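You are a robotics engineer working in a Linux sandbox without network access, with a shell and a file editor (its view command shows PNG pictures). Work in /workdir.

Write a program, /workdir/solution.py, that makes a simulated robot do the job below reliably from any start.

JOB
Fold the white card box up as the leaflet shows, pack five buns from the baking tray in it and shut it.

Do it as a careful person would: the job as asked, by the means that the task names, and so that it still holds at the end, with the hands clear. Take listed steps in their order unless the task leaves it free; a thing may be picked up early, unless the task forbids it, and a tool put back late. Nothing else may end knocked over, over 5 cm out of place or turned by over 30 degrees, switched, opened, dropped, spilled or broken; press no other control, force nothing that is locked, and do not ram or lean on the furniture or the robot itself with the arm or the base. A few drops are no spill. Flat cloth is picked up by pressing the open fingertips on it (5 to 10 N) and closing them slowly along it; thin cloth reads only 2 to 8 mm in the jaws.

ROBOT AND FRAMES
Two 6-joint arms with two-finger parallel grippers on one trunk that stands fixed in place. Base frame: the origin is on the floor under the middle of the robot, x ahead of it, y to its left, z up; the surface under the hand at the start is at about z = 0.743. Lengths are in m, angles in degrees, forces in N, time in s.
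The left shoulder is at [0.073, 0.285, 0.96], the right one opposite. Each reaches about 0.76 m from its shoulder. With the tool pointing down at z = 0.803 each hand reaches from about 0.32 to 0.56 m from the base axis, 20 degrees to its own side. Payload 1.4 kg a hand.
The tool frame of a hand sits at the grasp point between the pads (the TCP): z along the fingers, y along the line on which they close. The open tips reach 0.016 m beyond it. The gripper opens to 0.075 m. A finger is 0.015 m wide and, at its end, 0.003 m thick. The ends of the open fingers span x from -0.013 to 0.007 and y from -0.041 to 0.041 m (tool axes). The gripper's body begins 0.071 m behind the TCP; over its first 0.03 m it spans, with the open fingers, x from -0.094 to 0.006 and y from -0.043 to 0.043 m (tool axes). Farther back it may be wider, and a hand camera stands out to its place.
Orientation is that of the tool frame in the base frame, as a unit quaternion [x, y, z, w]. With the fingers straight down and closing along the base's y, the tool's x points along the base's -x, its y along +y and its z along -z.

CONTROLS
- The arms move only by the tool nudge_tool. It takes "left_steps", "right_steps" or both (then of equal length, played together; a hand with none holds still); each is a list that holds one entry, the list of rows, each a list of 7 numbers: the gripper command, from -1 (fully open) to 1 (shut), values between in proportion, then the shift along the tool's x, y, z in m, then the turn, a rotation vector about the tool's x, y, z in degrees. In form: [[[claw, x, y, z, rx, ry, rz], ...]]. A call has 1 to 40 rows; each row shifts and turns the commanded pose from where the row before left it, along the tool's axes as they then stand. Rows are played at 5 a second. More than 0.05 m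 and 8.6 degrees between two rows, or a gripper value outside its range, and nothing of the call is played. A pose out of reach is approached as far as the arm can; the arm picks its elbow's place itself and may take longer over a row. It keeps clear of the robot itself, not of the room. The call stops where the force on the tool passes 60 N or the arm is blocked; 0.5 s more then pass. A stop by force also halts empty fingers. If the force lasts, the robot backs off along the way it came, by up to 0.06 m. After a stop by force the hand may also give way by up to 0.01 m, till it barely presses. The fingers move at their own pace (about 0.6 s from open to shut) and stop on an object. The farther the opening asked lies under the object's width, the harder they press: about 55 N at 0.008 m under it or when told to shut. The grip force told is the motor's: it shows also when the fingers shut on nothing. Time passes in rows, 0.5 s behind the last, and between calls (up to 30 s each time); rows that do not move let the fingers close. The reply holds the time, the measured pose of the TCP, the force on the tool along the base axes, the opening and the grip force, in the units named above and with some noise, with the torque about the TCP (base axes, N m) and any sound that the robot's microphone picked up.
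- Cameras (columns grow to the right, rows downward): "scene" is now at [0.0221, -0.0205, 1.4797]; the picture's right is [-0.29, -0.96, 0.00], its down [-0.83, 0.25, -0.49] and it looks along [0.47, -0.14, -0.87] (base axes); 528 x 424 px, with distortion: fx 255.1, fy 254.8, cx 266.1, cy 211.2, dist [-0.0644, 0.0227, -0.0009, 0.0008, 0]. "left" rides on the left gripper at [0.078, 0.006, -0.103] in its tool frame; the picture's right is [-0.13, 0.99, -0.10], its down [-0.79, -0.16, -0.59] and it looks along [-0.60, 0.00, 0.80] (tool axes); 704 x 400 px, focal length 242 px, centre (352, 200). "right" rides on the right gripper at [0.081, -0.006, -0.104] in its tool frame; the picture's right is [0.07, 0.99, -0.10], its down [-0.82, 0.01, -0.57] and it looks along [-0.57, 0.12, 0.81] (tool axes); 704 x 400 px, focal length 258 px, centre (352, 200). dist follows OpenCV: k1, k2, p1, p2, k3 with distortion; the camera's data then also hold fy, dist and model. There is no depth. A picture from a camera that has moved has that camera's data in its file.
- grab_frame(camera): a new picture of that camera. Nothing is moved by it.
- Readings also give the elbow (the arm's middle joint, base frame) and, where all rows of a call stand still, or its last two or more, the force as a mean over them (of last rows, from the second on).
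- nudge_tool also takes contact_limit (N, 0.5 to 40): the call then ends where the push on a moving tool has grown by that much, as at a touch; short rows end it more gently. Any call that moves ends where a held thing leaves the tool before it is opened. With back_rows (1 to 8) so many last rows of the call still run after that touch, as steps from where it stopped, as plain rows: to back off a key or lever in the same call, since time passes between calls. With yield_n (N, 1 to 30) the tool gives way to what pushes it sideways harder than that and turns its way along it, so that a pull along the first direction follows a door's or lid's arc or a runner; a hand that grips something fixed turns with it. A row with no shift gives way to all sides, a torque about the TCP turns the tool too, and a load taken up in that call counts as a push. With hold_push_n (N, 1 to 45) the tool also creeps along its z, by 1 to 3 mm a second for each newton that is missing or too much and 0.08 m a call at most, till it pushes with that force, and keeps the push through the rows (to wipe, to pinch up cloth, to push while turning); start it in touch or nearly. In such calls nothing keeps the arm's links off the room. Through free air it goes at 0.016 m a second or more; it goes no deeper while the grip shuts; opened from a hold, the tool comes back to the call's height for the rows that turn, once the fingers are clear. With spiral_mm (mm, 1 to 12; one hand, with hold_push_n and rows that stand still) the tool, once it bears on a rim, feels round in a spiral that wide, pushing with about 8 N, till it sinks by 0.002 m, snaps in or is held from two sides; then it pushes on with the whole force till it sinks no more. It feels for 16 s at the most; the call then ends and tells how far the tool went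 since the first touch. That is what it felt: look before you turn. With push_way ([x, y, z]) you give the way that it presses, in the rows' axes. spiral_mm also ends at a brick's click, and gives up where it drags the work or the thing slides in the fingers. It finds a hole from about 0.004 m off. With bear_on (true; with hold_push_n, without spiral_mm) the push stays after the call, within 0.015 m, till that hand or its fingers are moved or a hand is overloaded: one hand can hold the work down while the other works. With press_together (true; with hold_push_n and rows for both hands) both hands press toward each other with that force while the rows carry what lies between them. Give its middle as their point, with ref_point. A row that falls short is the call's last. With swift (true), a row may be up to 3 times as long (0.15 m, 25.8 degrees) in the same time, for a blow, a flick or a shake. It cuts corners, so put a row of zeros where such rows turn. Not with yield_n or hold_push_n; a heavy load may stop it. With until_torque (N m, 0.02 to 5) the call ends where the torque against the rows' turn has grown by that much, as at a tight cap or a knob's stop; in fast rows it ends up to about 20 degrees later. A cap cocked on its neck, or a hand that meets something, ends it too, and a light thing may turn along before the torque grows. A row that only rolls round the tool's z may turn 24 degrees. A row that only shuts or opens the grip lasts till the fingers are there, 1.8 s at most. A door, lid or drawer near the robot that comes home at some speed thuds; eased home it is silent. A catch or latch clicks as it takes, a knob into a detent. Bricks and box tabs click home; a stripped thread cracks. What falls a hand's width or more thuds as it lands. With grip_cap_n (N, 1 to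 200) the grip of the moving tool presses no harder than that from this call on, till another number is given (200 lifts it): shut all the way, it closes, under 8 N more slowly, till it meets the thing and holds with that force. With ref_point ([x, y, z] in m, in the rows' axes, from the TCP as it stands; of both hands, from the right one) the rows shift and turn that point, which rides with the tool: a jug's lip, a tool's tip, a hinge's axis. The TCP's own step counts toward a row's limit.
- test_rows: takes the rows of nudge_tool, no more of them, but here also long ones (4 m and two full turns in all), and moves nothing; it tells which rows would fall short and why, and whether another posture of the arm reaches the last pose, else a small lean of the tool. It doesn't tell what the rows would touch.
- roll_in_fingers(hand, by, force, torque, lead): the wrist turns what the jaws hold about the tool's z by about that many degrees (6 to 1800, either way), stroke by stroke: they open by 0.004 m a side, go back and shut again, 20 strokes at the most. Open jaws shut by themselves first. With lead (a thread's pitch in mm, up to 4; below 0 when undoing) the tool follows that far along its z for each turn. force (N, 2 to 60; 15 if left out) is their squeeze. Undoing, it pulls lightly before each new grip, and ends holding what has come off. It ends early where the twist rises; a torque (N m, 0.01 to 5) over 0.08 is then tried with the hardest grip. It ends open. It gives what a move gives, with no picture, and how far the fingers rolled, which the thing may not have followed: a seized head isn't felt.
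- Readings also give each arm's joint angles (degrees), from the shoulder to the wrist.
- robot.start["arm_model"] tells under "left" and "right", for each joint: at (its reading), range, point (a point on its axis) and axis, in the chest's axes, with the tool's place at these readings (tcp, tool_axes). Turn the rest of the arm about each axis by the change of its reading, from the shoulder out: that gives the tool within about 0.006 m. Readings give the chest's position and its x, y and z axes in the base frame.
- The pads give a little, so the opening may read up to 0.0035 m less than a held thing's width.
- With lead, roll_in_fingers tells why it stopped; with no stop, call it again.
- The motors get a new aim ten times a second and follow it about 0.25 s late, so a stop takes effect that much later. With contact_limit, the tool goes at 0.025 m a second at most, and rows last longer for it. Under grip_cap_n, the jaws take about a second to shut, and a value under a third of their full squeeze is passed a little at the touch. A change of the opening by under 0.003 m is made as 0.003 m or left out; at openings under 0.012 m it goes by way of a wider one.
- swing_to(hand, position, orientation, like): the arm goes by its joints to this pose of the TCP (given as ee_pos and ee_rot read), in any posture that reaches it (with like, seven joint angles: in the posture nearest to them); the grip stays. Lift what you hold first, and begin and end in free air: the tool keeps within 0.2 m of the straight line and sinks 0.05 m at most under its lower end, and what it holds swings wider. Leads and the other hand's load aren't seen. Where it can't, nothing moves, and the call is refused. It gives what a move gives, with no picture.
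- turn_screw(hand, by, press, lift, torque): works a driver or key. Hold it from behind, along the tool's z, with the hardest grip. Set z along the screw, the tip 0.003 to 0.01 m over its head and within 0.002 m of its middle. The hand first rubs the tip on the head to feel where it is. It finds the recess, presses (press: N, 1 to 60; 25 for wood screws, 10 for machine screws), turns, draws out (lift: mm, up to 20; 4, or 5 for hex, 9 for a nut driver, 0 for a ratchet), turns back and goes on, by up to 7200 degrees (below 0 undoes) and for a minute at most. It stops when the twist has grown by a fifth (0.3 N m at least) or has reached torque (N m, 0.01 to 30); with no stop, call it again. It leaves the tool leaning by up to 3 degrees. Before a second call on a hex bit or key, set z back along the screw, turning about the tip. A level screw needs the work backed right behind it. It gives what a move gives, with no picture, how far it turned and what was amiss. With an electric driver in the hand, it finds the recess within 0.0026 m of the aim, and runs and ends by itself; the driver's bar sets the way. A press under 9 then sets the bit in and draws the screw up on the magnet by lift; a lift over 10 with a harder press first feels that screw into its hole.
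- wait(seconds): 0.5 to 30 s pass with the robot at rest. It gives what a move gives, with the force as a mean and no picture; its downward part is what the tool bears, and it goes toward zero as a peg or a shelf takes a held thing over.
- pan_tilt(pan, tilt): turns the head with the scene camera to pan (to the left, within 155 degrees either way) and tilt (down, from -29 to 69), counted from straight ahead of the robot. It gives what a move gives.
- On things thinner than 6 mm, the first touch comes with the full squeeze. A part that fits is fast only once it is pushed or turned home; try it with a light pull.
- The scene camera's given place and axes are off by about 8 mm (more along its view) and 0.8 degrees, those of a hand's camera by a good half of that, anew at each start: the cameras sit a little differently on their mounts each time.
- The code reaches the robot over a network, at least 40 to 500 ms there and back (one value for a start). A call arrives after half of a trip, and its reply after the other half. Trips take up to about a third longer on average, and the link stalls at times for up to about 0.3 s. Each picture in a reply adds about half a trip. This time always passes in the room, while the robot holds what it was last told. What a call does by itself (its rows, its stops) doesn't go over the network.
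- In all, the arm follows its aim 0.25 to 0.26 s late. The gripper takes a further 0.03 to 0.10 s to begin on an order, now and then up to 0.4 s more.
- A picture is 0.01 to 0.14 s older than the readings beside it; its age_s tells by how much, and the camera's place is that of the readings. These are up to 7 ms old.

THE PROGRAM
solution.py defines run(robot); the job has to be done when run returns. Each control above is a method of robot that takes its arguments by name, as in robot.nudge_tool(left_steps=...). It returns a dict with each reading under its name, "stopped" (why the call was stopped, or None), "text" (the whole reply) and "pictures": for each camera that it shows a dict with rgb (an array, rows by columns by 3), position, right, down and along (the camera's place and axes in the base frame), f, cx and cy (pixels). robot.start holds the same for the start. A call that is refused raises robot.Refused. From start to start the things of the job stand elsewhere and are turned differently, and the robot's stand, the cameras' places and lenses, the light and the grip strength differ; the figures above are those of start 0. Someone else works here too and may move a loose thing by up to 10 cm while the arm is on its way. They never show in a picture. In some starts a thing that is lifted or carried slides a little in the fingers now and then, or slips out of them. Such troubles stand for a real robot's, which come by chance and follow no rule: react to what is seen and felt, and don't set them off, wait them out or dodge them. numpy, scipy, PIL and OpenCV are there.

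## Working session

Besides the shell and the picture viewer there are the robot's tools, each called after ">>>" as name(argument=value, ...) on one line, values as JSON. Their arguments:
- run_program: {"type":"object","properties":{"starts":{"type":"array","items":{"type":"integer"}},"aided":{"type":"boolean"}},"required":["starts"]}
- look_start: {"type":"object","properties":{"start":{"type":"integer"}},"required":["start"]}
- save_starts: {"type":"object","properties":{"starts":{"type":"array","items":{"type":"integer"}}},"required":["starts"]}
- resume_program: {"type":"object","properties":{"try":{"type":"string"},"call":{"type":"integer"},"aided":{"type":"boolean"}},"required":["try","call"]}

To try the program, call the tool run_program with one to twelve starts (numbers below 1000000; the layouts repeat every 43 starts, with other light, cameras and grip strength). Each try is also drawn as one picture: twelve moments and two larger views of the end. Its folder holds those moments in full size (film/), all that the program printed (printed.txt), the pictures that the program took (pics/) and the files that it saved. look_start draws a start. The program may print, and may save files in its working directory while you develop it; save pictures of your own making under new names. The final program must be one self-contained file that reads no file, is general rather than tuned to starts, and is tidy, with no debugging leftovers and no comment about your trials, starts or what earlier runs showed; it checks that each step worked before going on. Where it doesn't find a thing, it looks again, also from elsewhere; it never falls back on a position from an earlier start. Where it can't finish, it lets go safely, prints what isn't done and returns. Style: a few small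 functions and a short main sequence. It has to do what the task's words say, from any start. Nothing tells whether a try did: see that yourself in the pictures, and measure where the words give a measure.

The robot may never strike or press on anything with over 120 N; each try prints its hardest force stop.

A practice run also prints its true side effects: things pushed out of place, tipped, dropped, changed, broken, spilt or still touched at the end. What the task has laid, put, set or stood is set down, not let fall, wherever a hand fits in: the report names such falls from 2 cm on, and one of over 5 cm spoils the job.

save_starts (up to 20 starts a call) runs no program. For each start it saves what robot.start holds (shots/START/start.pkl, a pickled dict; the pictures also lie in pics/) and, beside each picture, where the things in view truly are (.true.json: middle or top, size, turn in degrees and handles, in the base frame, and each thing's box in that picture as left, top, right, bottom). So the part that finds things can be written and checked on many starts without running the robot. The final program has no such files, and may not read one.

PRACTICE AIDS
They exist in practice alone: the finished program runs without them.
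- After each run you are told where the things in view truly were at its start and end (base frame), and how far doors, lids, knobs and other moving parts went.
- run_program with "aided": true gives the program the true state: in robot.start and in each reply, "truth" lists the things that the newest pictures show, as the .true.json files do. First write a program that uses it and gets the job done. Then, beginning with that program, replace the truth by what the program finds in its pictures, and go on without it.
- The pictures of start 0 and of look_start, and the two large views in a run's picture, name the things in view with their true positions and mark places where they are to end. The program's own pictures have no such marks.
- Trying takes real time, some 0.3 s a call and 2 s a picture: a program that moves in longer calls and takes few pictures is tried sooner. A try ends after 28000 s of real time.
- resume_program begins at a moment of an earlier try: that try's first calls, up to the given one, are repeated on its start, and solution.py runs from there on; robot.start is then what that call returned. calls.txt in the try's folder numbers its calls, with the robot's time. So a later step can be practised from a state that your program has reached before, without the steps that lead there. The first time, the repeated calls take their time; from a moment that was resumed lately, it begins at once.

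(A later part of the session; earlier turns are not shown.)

View /workdir/v/a.png

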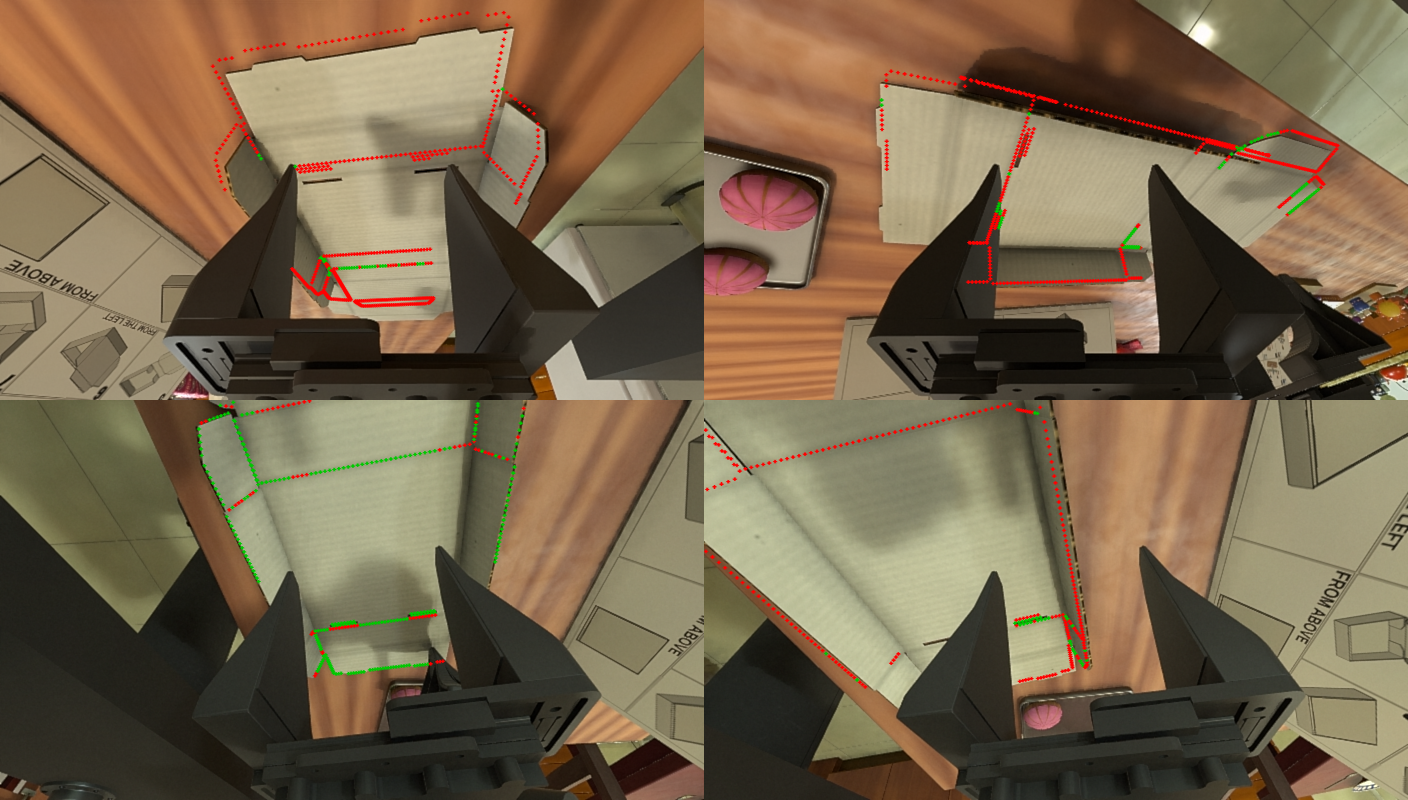

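```bash
cd /workdir && ls && cat core.py
```

```text
cal2.pkl
core.py
crop.py
dev.py
e10.py
e11.py
e12.py
e13.py
e14.py
e15.py
e16.py
e8.py
e9.py
fold.py
fold0.py
fold1.py
j.py
lib0.py
mk.py
mont.py
off.py
old
ov.py
pics
runs
see.py
shots
show.py
solution.py
start0
stats.py
t1.py
t2.py
t3.py
t4.py
t5.py
t6.py
t7.py
t8.py
t9.py
top.py
v
vis0.py
vis1.py
import math
import re

import cv2
import numpy as np
from numpy.linalg import inv, norm
from scipy.ndimage import map_coordinates
from scipy.optimize import least_squares
from scipy.spatial.transform import Rotation

# ---------------------------------------------------------------- frames (4 x 4, mm, degrees)

X, Y, Z = 0, 1, 2


def sin(angle):
    return math.sin(math.radians(angle))


def cos(angle):
    return math.cos(math.radians(angle))


def shift(x=0.0, y=0.0, z=0.0):
    frame = np.eye(4)
    frame[:3, 3] = x, y, z
    return frame


def turn(axis, angle):
    frame = np.eye(4)
    i, j = (axis + 1) % 3, (axis + 2) % 3
    c, s = cos(angle), sin(angle)
    frame[i, i], frame[i, j], frame[j, i], frame[j, j] = c, -s, s, c
    return frame


def twist(frame):
    """A frame as six numbers: its shift and its rotation vector."""
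    return np.r_[frame[:3, 3], Rotation.from_matrix(frame[:3, :3]).as_rotvec(degrees=True)]


def untwist(six):
    frame = shift(*six[:3])
    frame[:3, :3] = Rotation.from_rotvec(six[3:6], degrees=True).as_matrix()
    return frame


def carry(frame, points):
    return np.asarray(points, float) @ frame[:3, :3].T + frame[:3, 3]


# ---------------------------------------------------------------- the box

def mirrored(half):
    return half + [(-x, y) for x, y in half[::-1]]


def flipped(outline):
    return [(-x, y) for x, y in outline[::-1]]


FRONT_EAR = [(47.3, 0), (47.3, 38.5), (36.5, 59.2), (2.5, 59.2), (2.5, 0)]
BACK_EAR = [(47.3, 0), (47.3, 36.5), (36.5, 56.2), (2.5, 56.2), (2.5, 0)]
WING = [(175.3, 0), (159.3, 40.7), (51, 40.7), (23.3, 26.5), (9, 13), (5.4, 0)]
SIDE = mirrored([(93.2, 0), (93.2, 49.5)])

# Panel: parent, place of its crease on the parent (x, y, heading), outline.
# A panel's x runs along its crease, its y away from the crease, its z out of its inner face.
PANELS = {
    "base": (None, (0, 0, 0), mirrored([(91.5, -96.5), (91.5, 96.5)])),
    "left side": ("base", (-91.5, 0, 90), SIDE),
    "right side": ("base", (91.5, 0, -90), SIDE),
    "left front ear": ("left side", (-93.2, 0, 90), FRONT_EAR),
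    "right front ear": ("right side", (93.2, 0, -90), flipped(FRONT_EAR)),
    "left back ear": ("left side", (93.2, 0, -90), flipped(BACK_EAR)),
    "right back ear": ("right side", (-93.2, 0, 90), BACK_EAR),
    "front wall": ("base", (0, -96.5, 180), mirrored([(93, 0), (93, 49)])),
    "wall top": ("front wall", (0, 49, 0), mirrored([(88, 0), (88, 6.7)])),
    "inner wall": ("wall top", (0, 6.7, 0), mirrored([(88, 0), (86, 45.7), (69, 45.7), (67, 48.7), (35, 48.7), (33, 45.7)])),
    "back wall": ("base", (0, 96.5, 0), mirrored([(91, 0), (91, 49.8)])),
    "lid": ("back wall", (0, 49.8, 0), mirrored([(87, 0), (87, 182.3)])),
    "left lid wing": ("lid", (-87, 0, 90), WING),
    "right lid wing": ("lid", (87, 0, -90), flipped(WING)),
    "lid flap": ("lid", (0, 182.3, 0), mirrored([(81, 0), (70, 40.4)])),
}


class Box:
    """Where the box is (the middle of its base) and how far each crease is folded."""

    def __init__(self, pose):
        self.pose = pose
        self.angles = dict.fromkeys(PANELS, 0.0)

    def crease(self, name):
        parent, (x, y, heading), _ = PANELS[name]
        return (self.panel(parent) if parent else self.pose) @ shift(x, y) @ turn(Z, heading)

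    def panel(self, name):
        return self.crease(name) @ turn(X, self.angles[name])

    def level(self, height):
        return self.pose[Z, 3] + height


def carried_by(name):
    return [name] + [other for child in PANELS if PANELS[child][0] == name for other in carried_by(child)]


def depth(name):
    return max(y for _, y in PANELS[name][2])


# ---------------------------------------------------------------- the arms

OPEN = 75
TOOL = shift(z=16) @ turn(Y, 180)  # the TCP in a hand's frame, which lies between the tips, z up the fingers
STIFFNESS = np.radians([80e3, 80e3, 80e3, 10e3, 10e3, 10e3]) * np.pi / 180
FRICTION = np.array([0.13, 0.25, 0.25, 0.2, 0.2, 0.2])  # degrees by which each joint trails its aim
UPPER_ARM, FOREARM, ELBOW_CRANK = 264.0, 252.3, 13.8


class Failed(Exception):
    pass


class Arm:
    def __init__(self, robot, side):
        model = robot.start["arm_model"][side]
        self.robot, self.side, self.reply = robot, side, robot.start
        self.foot = shift(*1000 * np.add(model["point"][0], robot.start["chest position"])[:2], 1000 * robot.start["chest position"][2])
        self.limits = np.delete(model["range"], 2, axis=0)
        self.offsets = self.usual = self.lag = np.zeros(6)
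        self.bracket = self.drift = np.eye(4)
        self.queue = []
        self.width = self.opening()
        self.settle()

    def settle(self):
        self.sent, self.aim, self.load = self.reading(), self.pose(), np.zeros((3, 2))

    def opening(self):
        return 1000 * self.reply[self.side + "_gripper_width"]

    def reading(self):
        tcp = shift(*np.multiply(1000, self.reply[self.side + "_ee_pos"]))
        tcp[:3, :3] = Rotation.from_quat(self.reply[self.side + "_ee_rot"]).as_matrix()
        return self.drift @ tcp @ inv(TOOL)

    def pose(self):
        return self.forward(self.joints(self.reading()) + self.offsets)

    def correct(self, play):
        self.offsets = self.usual + play
        self.aim = self.pose()

    def rebase(self, move):
        self.foot, self.drift, self.sent, self.aim = move @ self.foot, move @ self.drift, move @ self.sent, move @ self.aim

    def forward(self, q):
        elbow = self.foot @ turn(Z, -q[0]) @ shift(20) @ turn(Y, q[1]) @ shift(z=UPPER_ARM)
        wrist = elbow @ turn(Y, q[2] - ELBOW_CRANK) @ shift(z=FOREARM) @ turn(Y, q[3] + ELBOW_CRANK - 180)
        return wrist @ shift(z=-74) @ turn(X, q[4] - 90) @ turn(Z, q[5]) @ shift(-44, 0, -182.7)

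    def joints(self, pose):
        wrist = inv(self.foot) @ pose @ shift(44, 0, 182.7)
        swing = -math.degrees(math.atan2(wrist[Y, 3], wrist[X, 3]))
        wrist = turn(Z, swing) @ wrist
        pitch = math.atan2(wrist[X, Z], wrist[Z, Z])
        out, up = wrist[X, 3] + 74 * math.sin(pitch) - 20, wrist[Z, 3] + 74 * math.cos(pitch)
        bend = math.acos(np.clip((out ** 2 + up ** 2 - UPPER_ARM ** 2 - FOREARM ** 2) / (2 * UPPER_ARM * FOREARM), -1, 1))
        rise = math.atan2(out, up) - math.atan2(FOREARM * math.sin(bend), UPPER_ARM + FOREARM * math.cos(bend))
        q = np.degrees([rise, bend, pitch - rise - bend, -math.asin(wrist[Y, Z]), math.atan2(wrist[Y, X], wrist[Y, Y])])
        return np.r_[swing, q + [0, ELBOW_CRANK, 180 - ELBOW_CRANK, 90, 0]]

    def ease(self, poses):
        """Degrees by which the joints stay clear of their ends, and of a stretched elbow, over these poses."""
        q = np.array([self.joints(pose) - self.offsets for pose in poses])
        return min((q - self.limits[:, 0]).min(), (self.limits[:, 1] - q).min(), (q[:, 2].min() - 35) / 2)

    def handiest(self, poses, ways):
        """The first of these turns of the hand in which it takes all the poses with ease."""
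        return max(ways, key=lambda way: min(8, self.ease([pose @ way for pose in poses])))

    def to(self, pose=None, width=None, push=(0, 0, 0), at=0, step=30, rows=1):
        """Queue a straight move. The soft joints are aimed beyond the pose, so that they overcome their
        friction and the hand exerts the force `push` at the point `at` mm along its closing line."""
        start, before = self.aim, self.load
        self.aim, self.load = start if pose is None else pose, np.outer(push, [1, at])
        self.width = self.width if width is None else width
        way = twist(inv(start) @ self.aim)
        rows = math.ceil(max(rows, norm(way[:3]) / step, norm(way[3:]) / 8, norm(push - before[:, 0]) / 7))
        q = self.joints(start)
        for part in np.arange(1, rows + 1) / rows:
            goal = start @ untwist(way * part)
            if self.ease([goal]) < -3:
                raise Failed(f"the {self.side} arm can't reach its work")
            self.lag, q = np.clip(self.lag + self.joints(goal) - q, -FRICTION, FRICTION), self.joints(goal)
            levers = np.array([(self.forward(q + nudge) - goal)[:3, [3, Y]].ravel() for nudge in np.eye(6)])
            beyond = self.lag + levers @ (before + part * (self.load - before)).ravel() / STIFFNESS
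            self.queue.append((self.forward(q - self.offsets + beyond), self.width))
        return self

    def travel(self, pose, level, width=OPEN):
        """Queue a move to a pose by way of the height `level`."""
        if self.aim[Z, 3] < level:
            self.to(shift(z=level - self.aim[Z, 3]) @ self.aim)
        here, there = self.joints(self.aim), self.joints(shift(z=max(0, level - pose[Z, 3])) @ pose)
        for q in np.linspace(here, there, 2 + int(max(norm(there - here) / 8, norm((pose - self.aim)[:2, 3]) / 45)))[1:]:
            self.to(self.forward(q), width, step=48)
        return self.to(pose)

    def go(self, grip=200):
        """Play what is queued, squeezing with at most `grip` N."""
        queue, self.queue = self.queue, []
        while queue:
            rows = []
            while len(rows) < min(40, len(queue)):
                pose, width = queue[len(rows)]
                way = twist(inv(self.sent @ TOOL) @ pose @ TOOL)
                parts = math.ceil(max(1, norm(way[:3]) / 49, norm(way[3:]) / 8.5))
                self.sent = self.sent @ TOOL @ untwist(way / parts) @ inv(TOOL)
                if parts > 1:
                    queue.insert(len(rows), (self.sent, width))
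                rows.append(np.r_[np.clip(1 - 2 * width / OPEN, -1, 1), way[:3] / parts / 1000, way[3:] / parts].tolist())
            self.reply = self.robot.nudge_tool(**{self.side + "_steps": [rows]}, grip_cap_n=grip)
            stopped = self.reply["stopped"] or ""
            if "left the tool" in stopped:
                self.sent, rows = self.reading(), rows[:int(re.search(r"row (\d+)", stopped)[1])]
            elif stopped or "out of reach" in self.reply["text"]:
                self.settle()
                raise Failed(f"the {self.side} arm was stopped on its way")
            queue = queue[len(rows):]
```

```bash
cd /workdir && cat see.py
```

```text
# ---------------------------------------------------------------- seeing

FINGER = [(x, y, z) for z, xs, ys in ((-3, (-9, 8), (35, 43)), (35, (-9, 36), (35, 56)), (90, (-14, 80), (35, 76))) for x in xs for y in ys]
GRIPPER = [FINGER, np.multiply(FINGER, [1, -1, 1]), [(x, y, z) for x in (-14, 95) for y in (-76, 76) for z in (80, 125)]]
TABLE = 742
PLAY = (0.15, 0.2, 0.25, 0.4, 0.5, 0.3)  # degrees by which the joints' offsets change from pose to pose
SLACK = np.array([0.5, 0.4, 0.6, 3, 3, 3])  # and how large they may be
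SLOTS = [[(x, -92.4), (x + 35.5, -92.4), (x + 35.5, -88.3), (x, -88.3)] for x in (-68.5, 33)]


def unit(vectors):
    return vectors / (norm(vectors, axis=-1, keepdims=True) + 1e-9)


def pick(image, pixels):
    return cv2.remap(image, np.float32(pixels), None, cv2.INTER_LINEAR)


def marks_on(name):
    """Points on a panel's edges as rows of x, y, the edge's direction, and whether it is a crease."""
    hinges = [(x, y, -sin(heading), cos(heading)) for parent, (x, y, heading), _ in PANELS.values() if parent == name]
    rows = []
    for loop in [PANELS[name][2]] + ([slot[::-1] for slot in SLOTS] if name == "base" else []):
        for a, b in zip(np.array(loop, float), np.roll(loop, -1, axis=0)):
            way = (b - a) / norm(b - a)
            for point in a + np.arange(3, norm(b - a) - 2, 4)[:, None] * way:
                if all(abs((point[0] - x) * dx + (point[1] - y) * dy) > 0.01 for x, y, dx, dy in hinges):
                    rows.append([*point, *way, name != "base" and point[1] == 0])
    return np.array(rows)


MARKS = {name: marks_on(name) for name in PANELS}


def edges_of(box, eye, names=PANELS):
    """The marks on the faces that look at the eye: places, directions (card on the left), and crease flags."""
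    parts = []
    for name in names:
        frame, marks = box.panel(name), MARKS[name]
        face = np.sign(frame[:3, Z] @ (eye - frame[:3, 3]))
        parts.append(np.c_[frame[:3, 3] + marks[:, :2] @ frame[:3, :2].T + 1.5 * face * frame[:3, Z],
                           face * marks[:, 2:4] @ frame[:3, :2].T, marks[:, 4] * (1 if abs(box.angles[name]) < 12 and name not in ("wall top", "inner wall") else 2)])
    parts = np.concatenate(parts)
    return parts[:, :3], parts[:, 3:6], parts[:, 6]


def first_hit(box, eye, points):
    """How far behind (+) or before (-) each point its line of sight first meets the box, in mm."""
    nearest = np.full(len(points), np.inf)
    for name, (_, _, outline) in PANELS.items():
        to_panel = inv(box.panel(name))
        start, rays = carry(to_panel, eye), (points - eye) @ to_panel[:3, :3].T
        part = (1.5 * np.sign(start[Z]) - start[Z]) / (rays[:, Z] + 1e-9)
        hull = cv2.convexHull(np.float32(outline))[:, 0]
        normals = (np.roll(hull, -1, axis=0) - hull) @ [[0, -1], [1, 0]]
        within = ((start + part[:, None] * rays)[:, :2] @ normals.T < (hull * normals).sum(1)).all(1) & (part > 0)
        nearest[within] = np.minimum(nearest, part)[within]
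    return (nearest - 1) * norm(points - eye, axis=1)


class View:
    def __init__(self, picture, arm=None):
        self.arm, self.rgb, self.play = arm, np.asarray(picture["rgb"]), np.zeros(6)
        self.soft = cv2.GaussianBlur(np.float32(self.rgb), (0, 0), 0.9) + 15
        self.hazy = cv2.GaussianBlur(self.soft.mean(2), (0, 0), 1.4)
        self.lens = np.array([[picture["f"], 0, picture["cx"] - 0.5], [0, picture.get("fy", picture["f"]), picture["cy"] - 0.5], [0, 0, 1]])
        self.dist = np.array(picture.get("dist", [0] * 5), float)
        self.mount = shift(*np.multiply(1000, picture["position"]))
        self.mount[:3, :3] = Rotation.from_matrix(np.transpose([picture[axis] for axis in ("right", "down", "along")])).as_matrix()
        self.clear = np.ones(self.rgb.shape[:2], np.float32)
        if arm:
            self.mount, self.q = arm.bracket @ inv(arm.reading()) @ arm.drift @ self.mount, arm.joints(arm.reading())
            for part in GRIPPER:
                cv2.fillConvexPoly(self.clear, cv2.convexHull(np.int32(self.pixels(part, self.mount))), 0)

    def camera(self):
        return self.arm.forward(self.q + self.arm.usual + self.play) @ self.mount if self.arm else self.mount

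    def pixels(self, points, camera=None):
        seen = carry(inv(self.camera() if camera is None else camera), points)
        x, y = np.clip(seen[:, :2] / np.maximum(seen[:, 2:], 1), -4, 4).T
        (k1, k2, p1, p2, k3), r2 = self.dist, x * x + y * y
        gain = 1 + r2 * (k1 + r2 * (k2 + r2 * k3)) + 2 * p1 * y + 2 * p2 * x
        return np.c_[x * gain + p2 * r2, y * gain + p1 * r2, np.ones(len(x))] @ self.lens[:2].T

    def on_level(self, pixels, z):
        camera = self.camera()
        flat = cv2.undistortPoints(np.float64(pixels).reshape(-1, 1, 2), self.lens, self.dist)[:, 0]
        rays = np.c_[flat, np.ones(len(flat))] @ camera[:3, :3].T
        return camera[:3, 3] + rays * (z - camera[Z, 3]) / rays[:, 2:]

    def marks(self, box, names=PANELS, camera=None):
        """Each mark's pixel, outward direction, kind (0 edge on card, 1 crease, 2 none, 3 outline), and whether it is in sight."""
        camera = self.camera() if camera is None else camera
        eye = camera[:3, 3]
        points, ways, kinds = edges_of(box, eye, names)
        pixels = self.pixels(points, camera)
        across = unit((self.pixels(points + ways, camera) - pixels) @ [[0, 1], [-1, 0]])
        kinds[(kinds == 0) & np.isinf(first_hit(box, eye, points + 6 * unit(np.cross(ways, eye - points))))] = 3
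        return pixels, across, np.int32(kinds), (first_hit(box, eye, points) > -4) & (kinds != 2) & (pick(self.clear, pixels[None])[0] > 0.99)

    def cardness(self, box):
        """How near each pixel comes to the colour that the box has in this picture."""
        spots = np.concatenate([carry(box.panel(name), np.pad(0.6 * marks[:, :2] + 0.4 * marks[:, :2].mean(0), ((0, 0), (0, 1)))) for name, marks in MARKS.items()])
        spots = self.pixels(spots)[None]
        colours = np.r_[pick(self.soft, spots)[pick(self.clear, spots) > 0.99], [[200, 200, 200]]]
        shade = np.log(self.soft / np.float32(np.median(colours[colours.min(1) >= np.median(colours.min(1))], axis=0)))
        dimming = shade.mean(2)
        return np.exp(-16 * ((shade - dimming[..., None]) ** 2).sum(2)) * np.clip(5 * (dimming + 1.1), 0, 1)

    def profiles(self, box, steps, names=PANELS):
        """Across each mark in sight, how much the picture looks like that edge at each step (pixels)."""
        pixels, across, kinds, in_sight = self.marks(box, names)
        sample = lambda image, off: pick(image, pixels[:, None] + across[:, None] * (steps + off)[:, None])
        grooved, outermost = kinds[:, None] == 1, kinds[:, None] == 3
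        strength = np.where(grooved, sample(self.hazy, 5) + sample(self.hazy, -5) - 2 * sample(self.hazy, 0), norm(sample(self.soft, 1) - sample(self.soft, -1), axis=-1))
        peaks = (strength > np.roll(strength, 1, axis=1)) & (strength >= np.roll(strength, -1, axis=1)) & (abs(steps) < steps[-1])
        peaks &= in_sight[:, None] & (sample(self.clear, -4) * sample(self.clear, 4) > 0.99)
        likely = np.where(grooved, sample(self.card, 0), sample(self.card, -3) * (1 - 0.7 * outermost * sample(self.card, 3)))
        return pixels, across, in_sight, peaks * likely * strength / (sample(self.hazy, 0) + 1)


def slopes_of(view, box, place, state, names):
    """How each mark's pixel moves with each number of the state."""
    eye, moves = view.camera()[:3, 3], []
    for nudge in np.eye(len(state) + 1)[:, :-1]:
        place(state + 0.01 * nudge)
        moves.append(view.pixels(edges_of(box, eye, names)[0]))
    return 100 * (np.array(moves[:-1]) - moves[-1])


def fit_roughly(view, box, place, state, names):
    """Search widely for the state that has card inside the box's outline and none outside."""
    dice, spread = np.random.default_rng(0), 2.0
    for blur in (14, 10, 7, 5, 4, 3):
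        place(state)
        pixels, across, kinds, in_sight = view.marks(box, names)
        used = np.flatnonzero(in_sight & (kinds == 3))[::2]
        if len(used) < 10:
            break
        tries = spread * dice.normal(size=(3000, len(state))) * dice.random((3000, 1)) ** 0.5
        spots = pixels[used] + np.tensordot(tries, slopes_of(view, box, place, state, names)[:, used], 1)
        card, reach = cv2.GaussianBlur(view.card, (0, 0), blur / 1.5), blur * across[used]
        scores = ((pick(card, spots - reach) - pick(card, spots + reach)) * pick(view.clear, spots + reach)).sum(1) - 0.3 * ((state + tries) ** 2).sum(1)
        state, spread = state + tries[scores.argmax()], 0.65 * spread
    return state


def fit(views, box, place, state, names):
    """Refine the state till the box's edges lie on those in the views. Returns the share of them that were found."""
    for slack in (0.5, 0.3, 0.15, 0.05, 0, 0):
        rows, errors, count, steps = [], [], 0, np.linspace(-1, 1, 61) * (4 + 30 * slack)
        for view in views:
            place(state)
            _, across, in_sight, likeness = view.profiles(box, steps, names)
            slopes = (slopes_of(view, box, place, state, names) * across).sum(2).T
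            likeness = likeness * np.exp(-(steps / (2 * slack * norm(slopes, axis=1, keepdims=True) + 3)) ** 4)
            found = likeness.max(1) > 0.07 + 0.15 * slack
            rows.append(slopes[found])
            errors.append(steps[likeness.argmax(1)][found])
            count += in_sight.sum()
        rows, errors, change = np.concatenate(rows), np.concatenate(errors), 0 * state
        for scale in np.geomspace(1 + 15 * slack, 0.7 + 3 * slack, 8):
            weights = 0.25 / (scale ** 2 + (errors - rows @ change) ** 2)
            change = np.linalg.solve(rows.T * weights @ rows + np.eye(len(state)), rows.T * weights @ errors - state)
        state = state + change
    place(state)
    return (abs(errors - rows @ change) < 1.5).sum() / max(count, 60)


def true_up_bracket(view):
    """Shift the hand camera so that the open fingertips lie where it sees them, dark on the card."""
    tips = np.array([[-5.2, -39, 0], [-5.2, 39, 0]])
    seen = []
    for tip, behind in zip(view.pixels(tips, view.mount), view.pixels(tips + [3, 0, 10], view.mount)):
        ahead = (tip - behind) / norm(tip - behind)
        patch = cv2.resize(cv2.getRectSubPix(view.rgb.max(2), (71, 71), tuple(tip)), None, fx=4, fy=4, interpolation=cv2.INTER_CUBIC)
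        dark = np.uint8(patch < np.percentile(patch, [8, 55]).mean())
        blobs = cv2.connectedComponents(cv2.morphologyEx(dark, cv2.MORPH_OPEN, cv2.getStructuringElement(cv2.MORPH_ELLIPSE, (15, 15))))[1]
        finger = (np.argwhere(blobs == 1 + np.bincount(blobs[-1], minlength=2)[1:].argmax())[:, ::-1] + 0.5) / 4 - 35.5 + tip
        reach = finger @ ahead
        end = finger[reach > reach.max() - 2].mean(0)
        seen.append(end + ahead * (reach.max() - end @ ahead))
    move = shift(*least_squares(lambda by: (view.pixels(tips, shift(*by) @ view.mount) - seen).ravel(), np.zeros(3)).x)
    view.mount, view.arm.bracket = move @ view.mount, move @ view.arm.bracket


def glance(arm):
    arm.view = View(arm.robot.grab_frame(camera=arm.side)["pictures"][arm.side], arm)
    return arm.view


def match(views, box, moved, rise=0, slack=(0,) * 6, loose=(), names=PANELS):
    """Fit the box's pose, the angles of the loose creases and the arm's joint offsets to the views.
    `moved`, `rise` and `slack` tell how far off the box's place, its height and the offsets may be."""
    arm, pose, angles = views[0].arm, box.pose, dict(box.angles)
    usual, plays = arm.usual if arm else 0, np.concatenate([view.play / PLAY for view in views])
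    doubt = np.r_[moved, moved, rise, min(moved / 3, 3), slack, PLAY * len(views), [4] * len(loose)]

    def place(state):
        numbers = state * doubt
        box.pose = pose @ shift(*numbers[:3]) @ turn(Z, numbers[3])
        box.angles.update({name: angles[name] + more for name, more in zip(loose, numbers[10 + len(plays):])})
        if arm:
            arm.usual = usual + numbers[4:10]
            for view, play in zip(views, numbers[10:10 + len(plays)].reshape(-1, 6)):
                view.play = play

    state = np.r_[np.zeros(10), plays, np.zeros(len(loose))]
    for view in views:
        view.card = view.cardness(box)
    if moved > 3 and len(views) == 1:
        state = fit_roughly(views[0], box, place, state, names)
    return fit(views, box, place, state, names)


def support(view, box, name, angle):
    box.angles[name] = angle
    _, _, in_sight, likeness = view.profiles(box, np.linspace(-3, 3, 13), carried_by(name))
    return (np.minimum(likeness.max(1), 0.2) - 0.06)[in_sight].sum()


def read_box(view, box, loose=(), moved=6):
    steady = [name for name in PANELS if not any(name in carried_by(other) for other in loose)]
    match([view], box, moved, names=steady)
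    for name in loose:
        box.angles[name] = max(range(-3, 125, 3), key=lambda angle: support(view, box, name, angle))
    return match([view], box, 2, loose=loose)


def viewpoints(arm, box, loose):
    """Poses near the hand's own from which it sees the box, and how the loose creases stand; the best first."""
    def worth(pose):
        camera = pose @ arm.view.mount
        pixels, across, kinds, in_sight = arm.view.marks(box, camera=camera)
        ways = edges_of(box, camera[:3, 3])[1][in_sight & (kinds == 3), :2]
        worth = math.log(1 + np.linalg.eigvalsh(ways.T @ ways)[0]) - norm((pose - arm.aim)[:3, 3]) / 250
        for name in loose:
            box.angles[name] += 8
            moves = ((arm.view.pixels(edges_of(box, camera[:3, 3])[0], camera) - pixels) * across).sum(1)
            box.angles[name] -= 8
            worth += math.log(1 + (np.minimum(moves ** 2, 36) * np.where(kinds == 3, 1, 0.3))[in_sight].sum())
        return worth

    raised = shift(z=max(0, box.level(95) - arm.aim[Z, 3])) @ arm.aim
    poses = [shift(x, y) @ raised for x in (-120, -60, 0, 60) for y in (-140, -70, 0, 70, 140)]
    return sorted((pose for pose in poses if arm.ease([pose]) > 3 and 240 < pose[X, 3] < max(500, raised[X, 3] + 1)), key=worth, reverse=True)


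def look(arm, box, loose=()):
    """Bring the box's pose and the angles of the loose creases up to date, from as many places as it takes."""
    pose, angles = box.pose, box.angles
    for spot, moved in zip(viewpoints(arm, box, loose), (8, 20, 45)):
        arm.travel(spot, spot[Z, 3]).to().go()
        box.pose, box.angles = pose, dict(angles)
        share = read_box(glance(arm), box, loose, moved)
        if share > 0.5:
            arm.correct(arm.view.play / 2)
            return share
    raise Failed("the box is not to be seen")


def from_above(view, z, pitch=4):
    """The picture laid onto a level, and the place of each of its pixels."""
    places = np.stack(np.meshgrid(np.arange(0, 900, pitch), np.arange(-640, 880, pitch), [z], indexing="ij"), -1)[:, :, 0]
    pixels = np.float32(view.pixels(places.reshape(-1, 3))).reshape(*places.shape[:2], 2)
    return cv2.remap(view.rgb, pixels, None, cv2.INTER_LINEAR), places


def find_blank(view):
    image, places = from_above(view, TABLE)
    white = np.minimum(np.float32(image.min(2)) / (image.max(2) + np.float32(40)), 0.62)
    guesses = []
    for heading in range(-60, 61, 3):
        blank, shape = Box(turn(Z, heading)), np.zeros((201, 201), np.float32)
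        for name, (_, _, outline) in PANELS.items():
            cv2.fillPoly(shape, [np.int32(carry(blank.panel(name), np.pad(outline, ((0, 0), (0, 1))))[:, 1::-1] / 4 + 100.5)], 1)
        rim = cv2.dilate(shape, np.ones((9, 9))) - shape
        scores = cv2.filter2D(white, -1, shape / shape.sum() - rim / rim.sum())
        guesses.append((scores.max(), heading, *places[np.unravel_index(scores.argmax(), scores.shape)]))
    _, heading, *place = max(guesses)
    box = Box(shift(*place) @ turn(Z, heading))
    return box, match([view], box, 3, 3)


def calibrate(arm, box, spots):
    """Learn the arm's joint offsets, and the box's pose by that arm, from several views."""
    views = []
    for spot in spots:
        arm.travel(box.pose @ spot, box.level(110)).to().go()
        views.append(glance(arm))
        if len(views) == 1:
            true_up_bracket(arm.view)
        match(views[-1:], box, 18 / len(views), 6 / len(views), SLACK / len(views))
        share = match(views, box, 15, 6, SLACK)
        arm.correct(0)
    return share


def survey(robot, left):
    robot.pan_tilt(pan=12, tilt=58)
    box, share = find_blank(View(robot.grab_frame(camera="scene")["pictures"]["scene"]))
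    G["box"] = box
    calibrate(left, box, [shift(0, 70, 110) @ turn(Z, -90), shift(40, 20, 120) @ turn(Y, -20) @ turn(Z, 70), shift(-70, 120, 130) @ turn(Y, 15)])
    move = shift(*(left.reading() - left.pose())[:3, 3])
    left.rebase(move)
    box.pose = move @ box.pose
    return box


def bring_in(arm, box, spots):
    known = box.pose
    calibrate(arm, box, spots)
    arm.rebase(known @ inv(box.pose))
    box.pose = known
```

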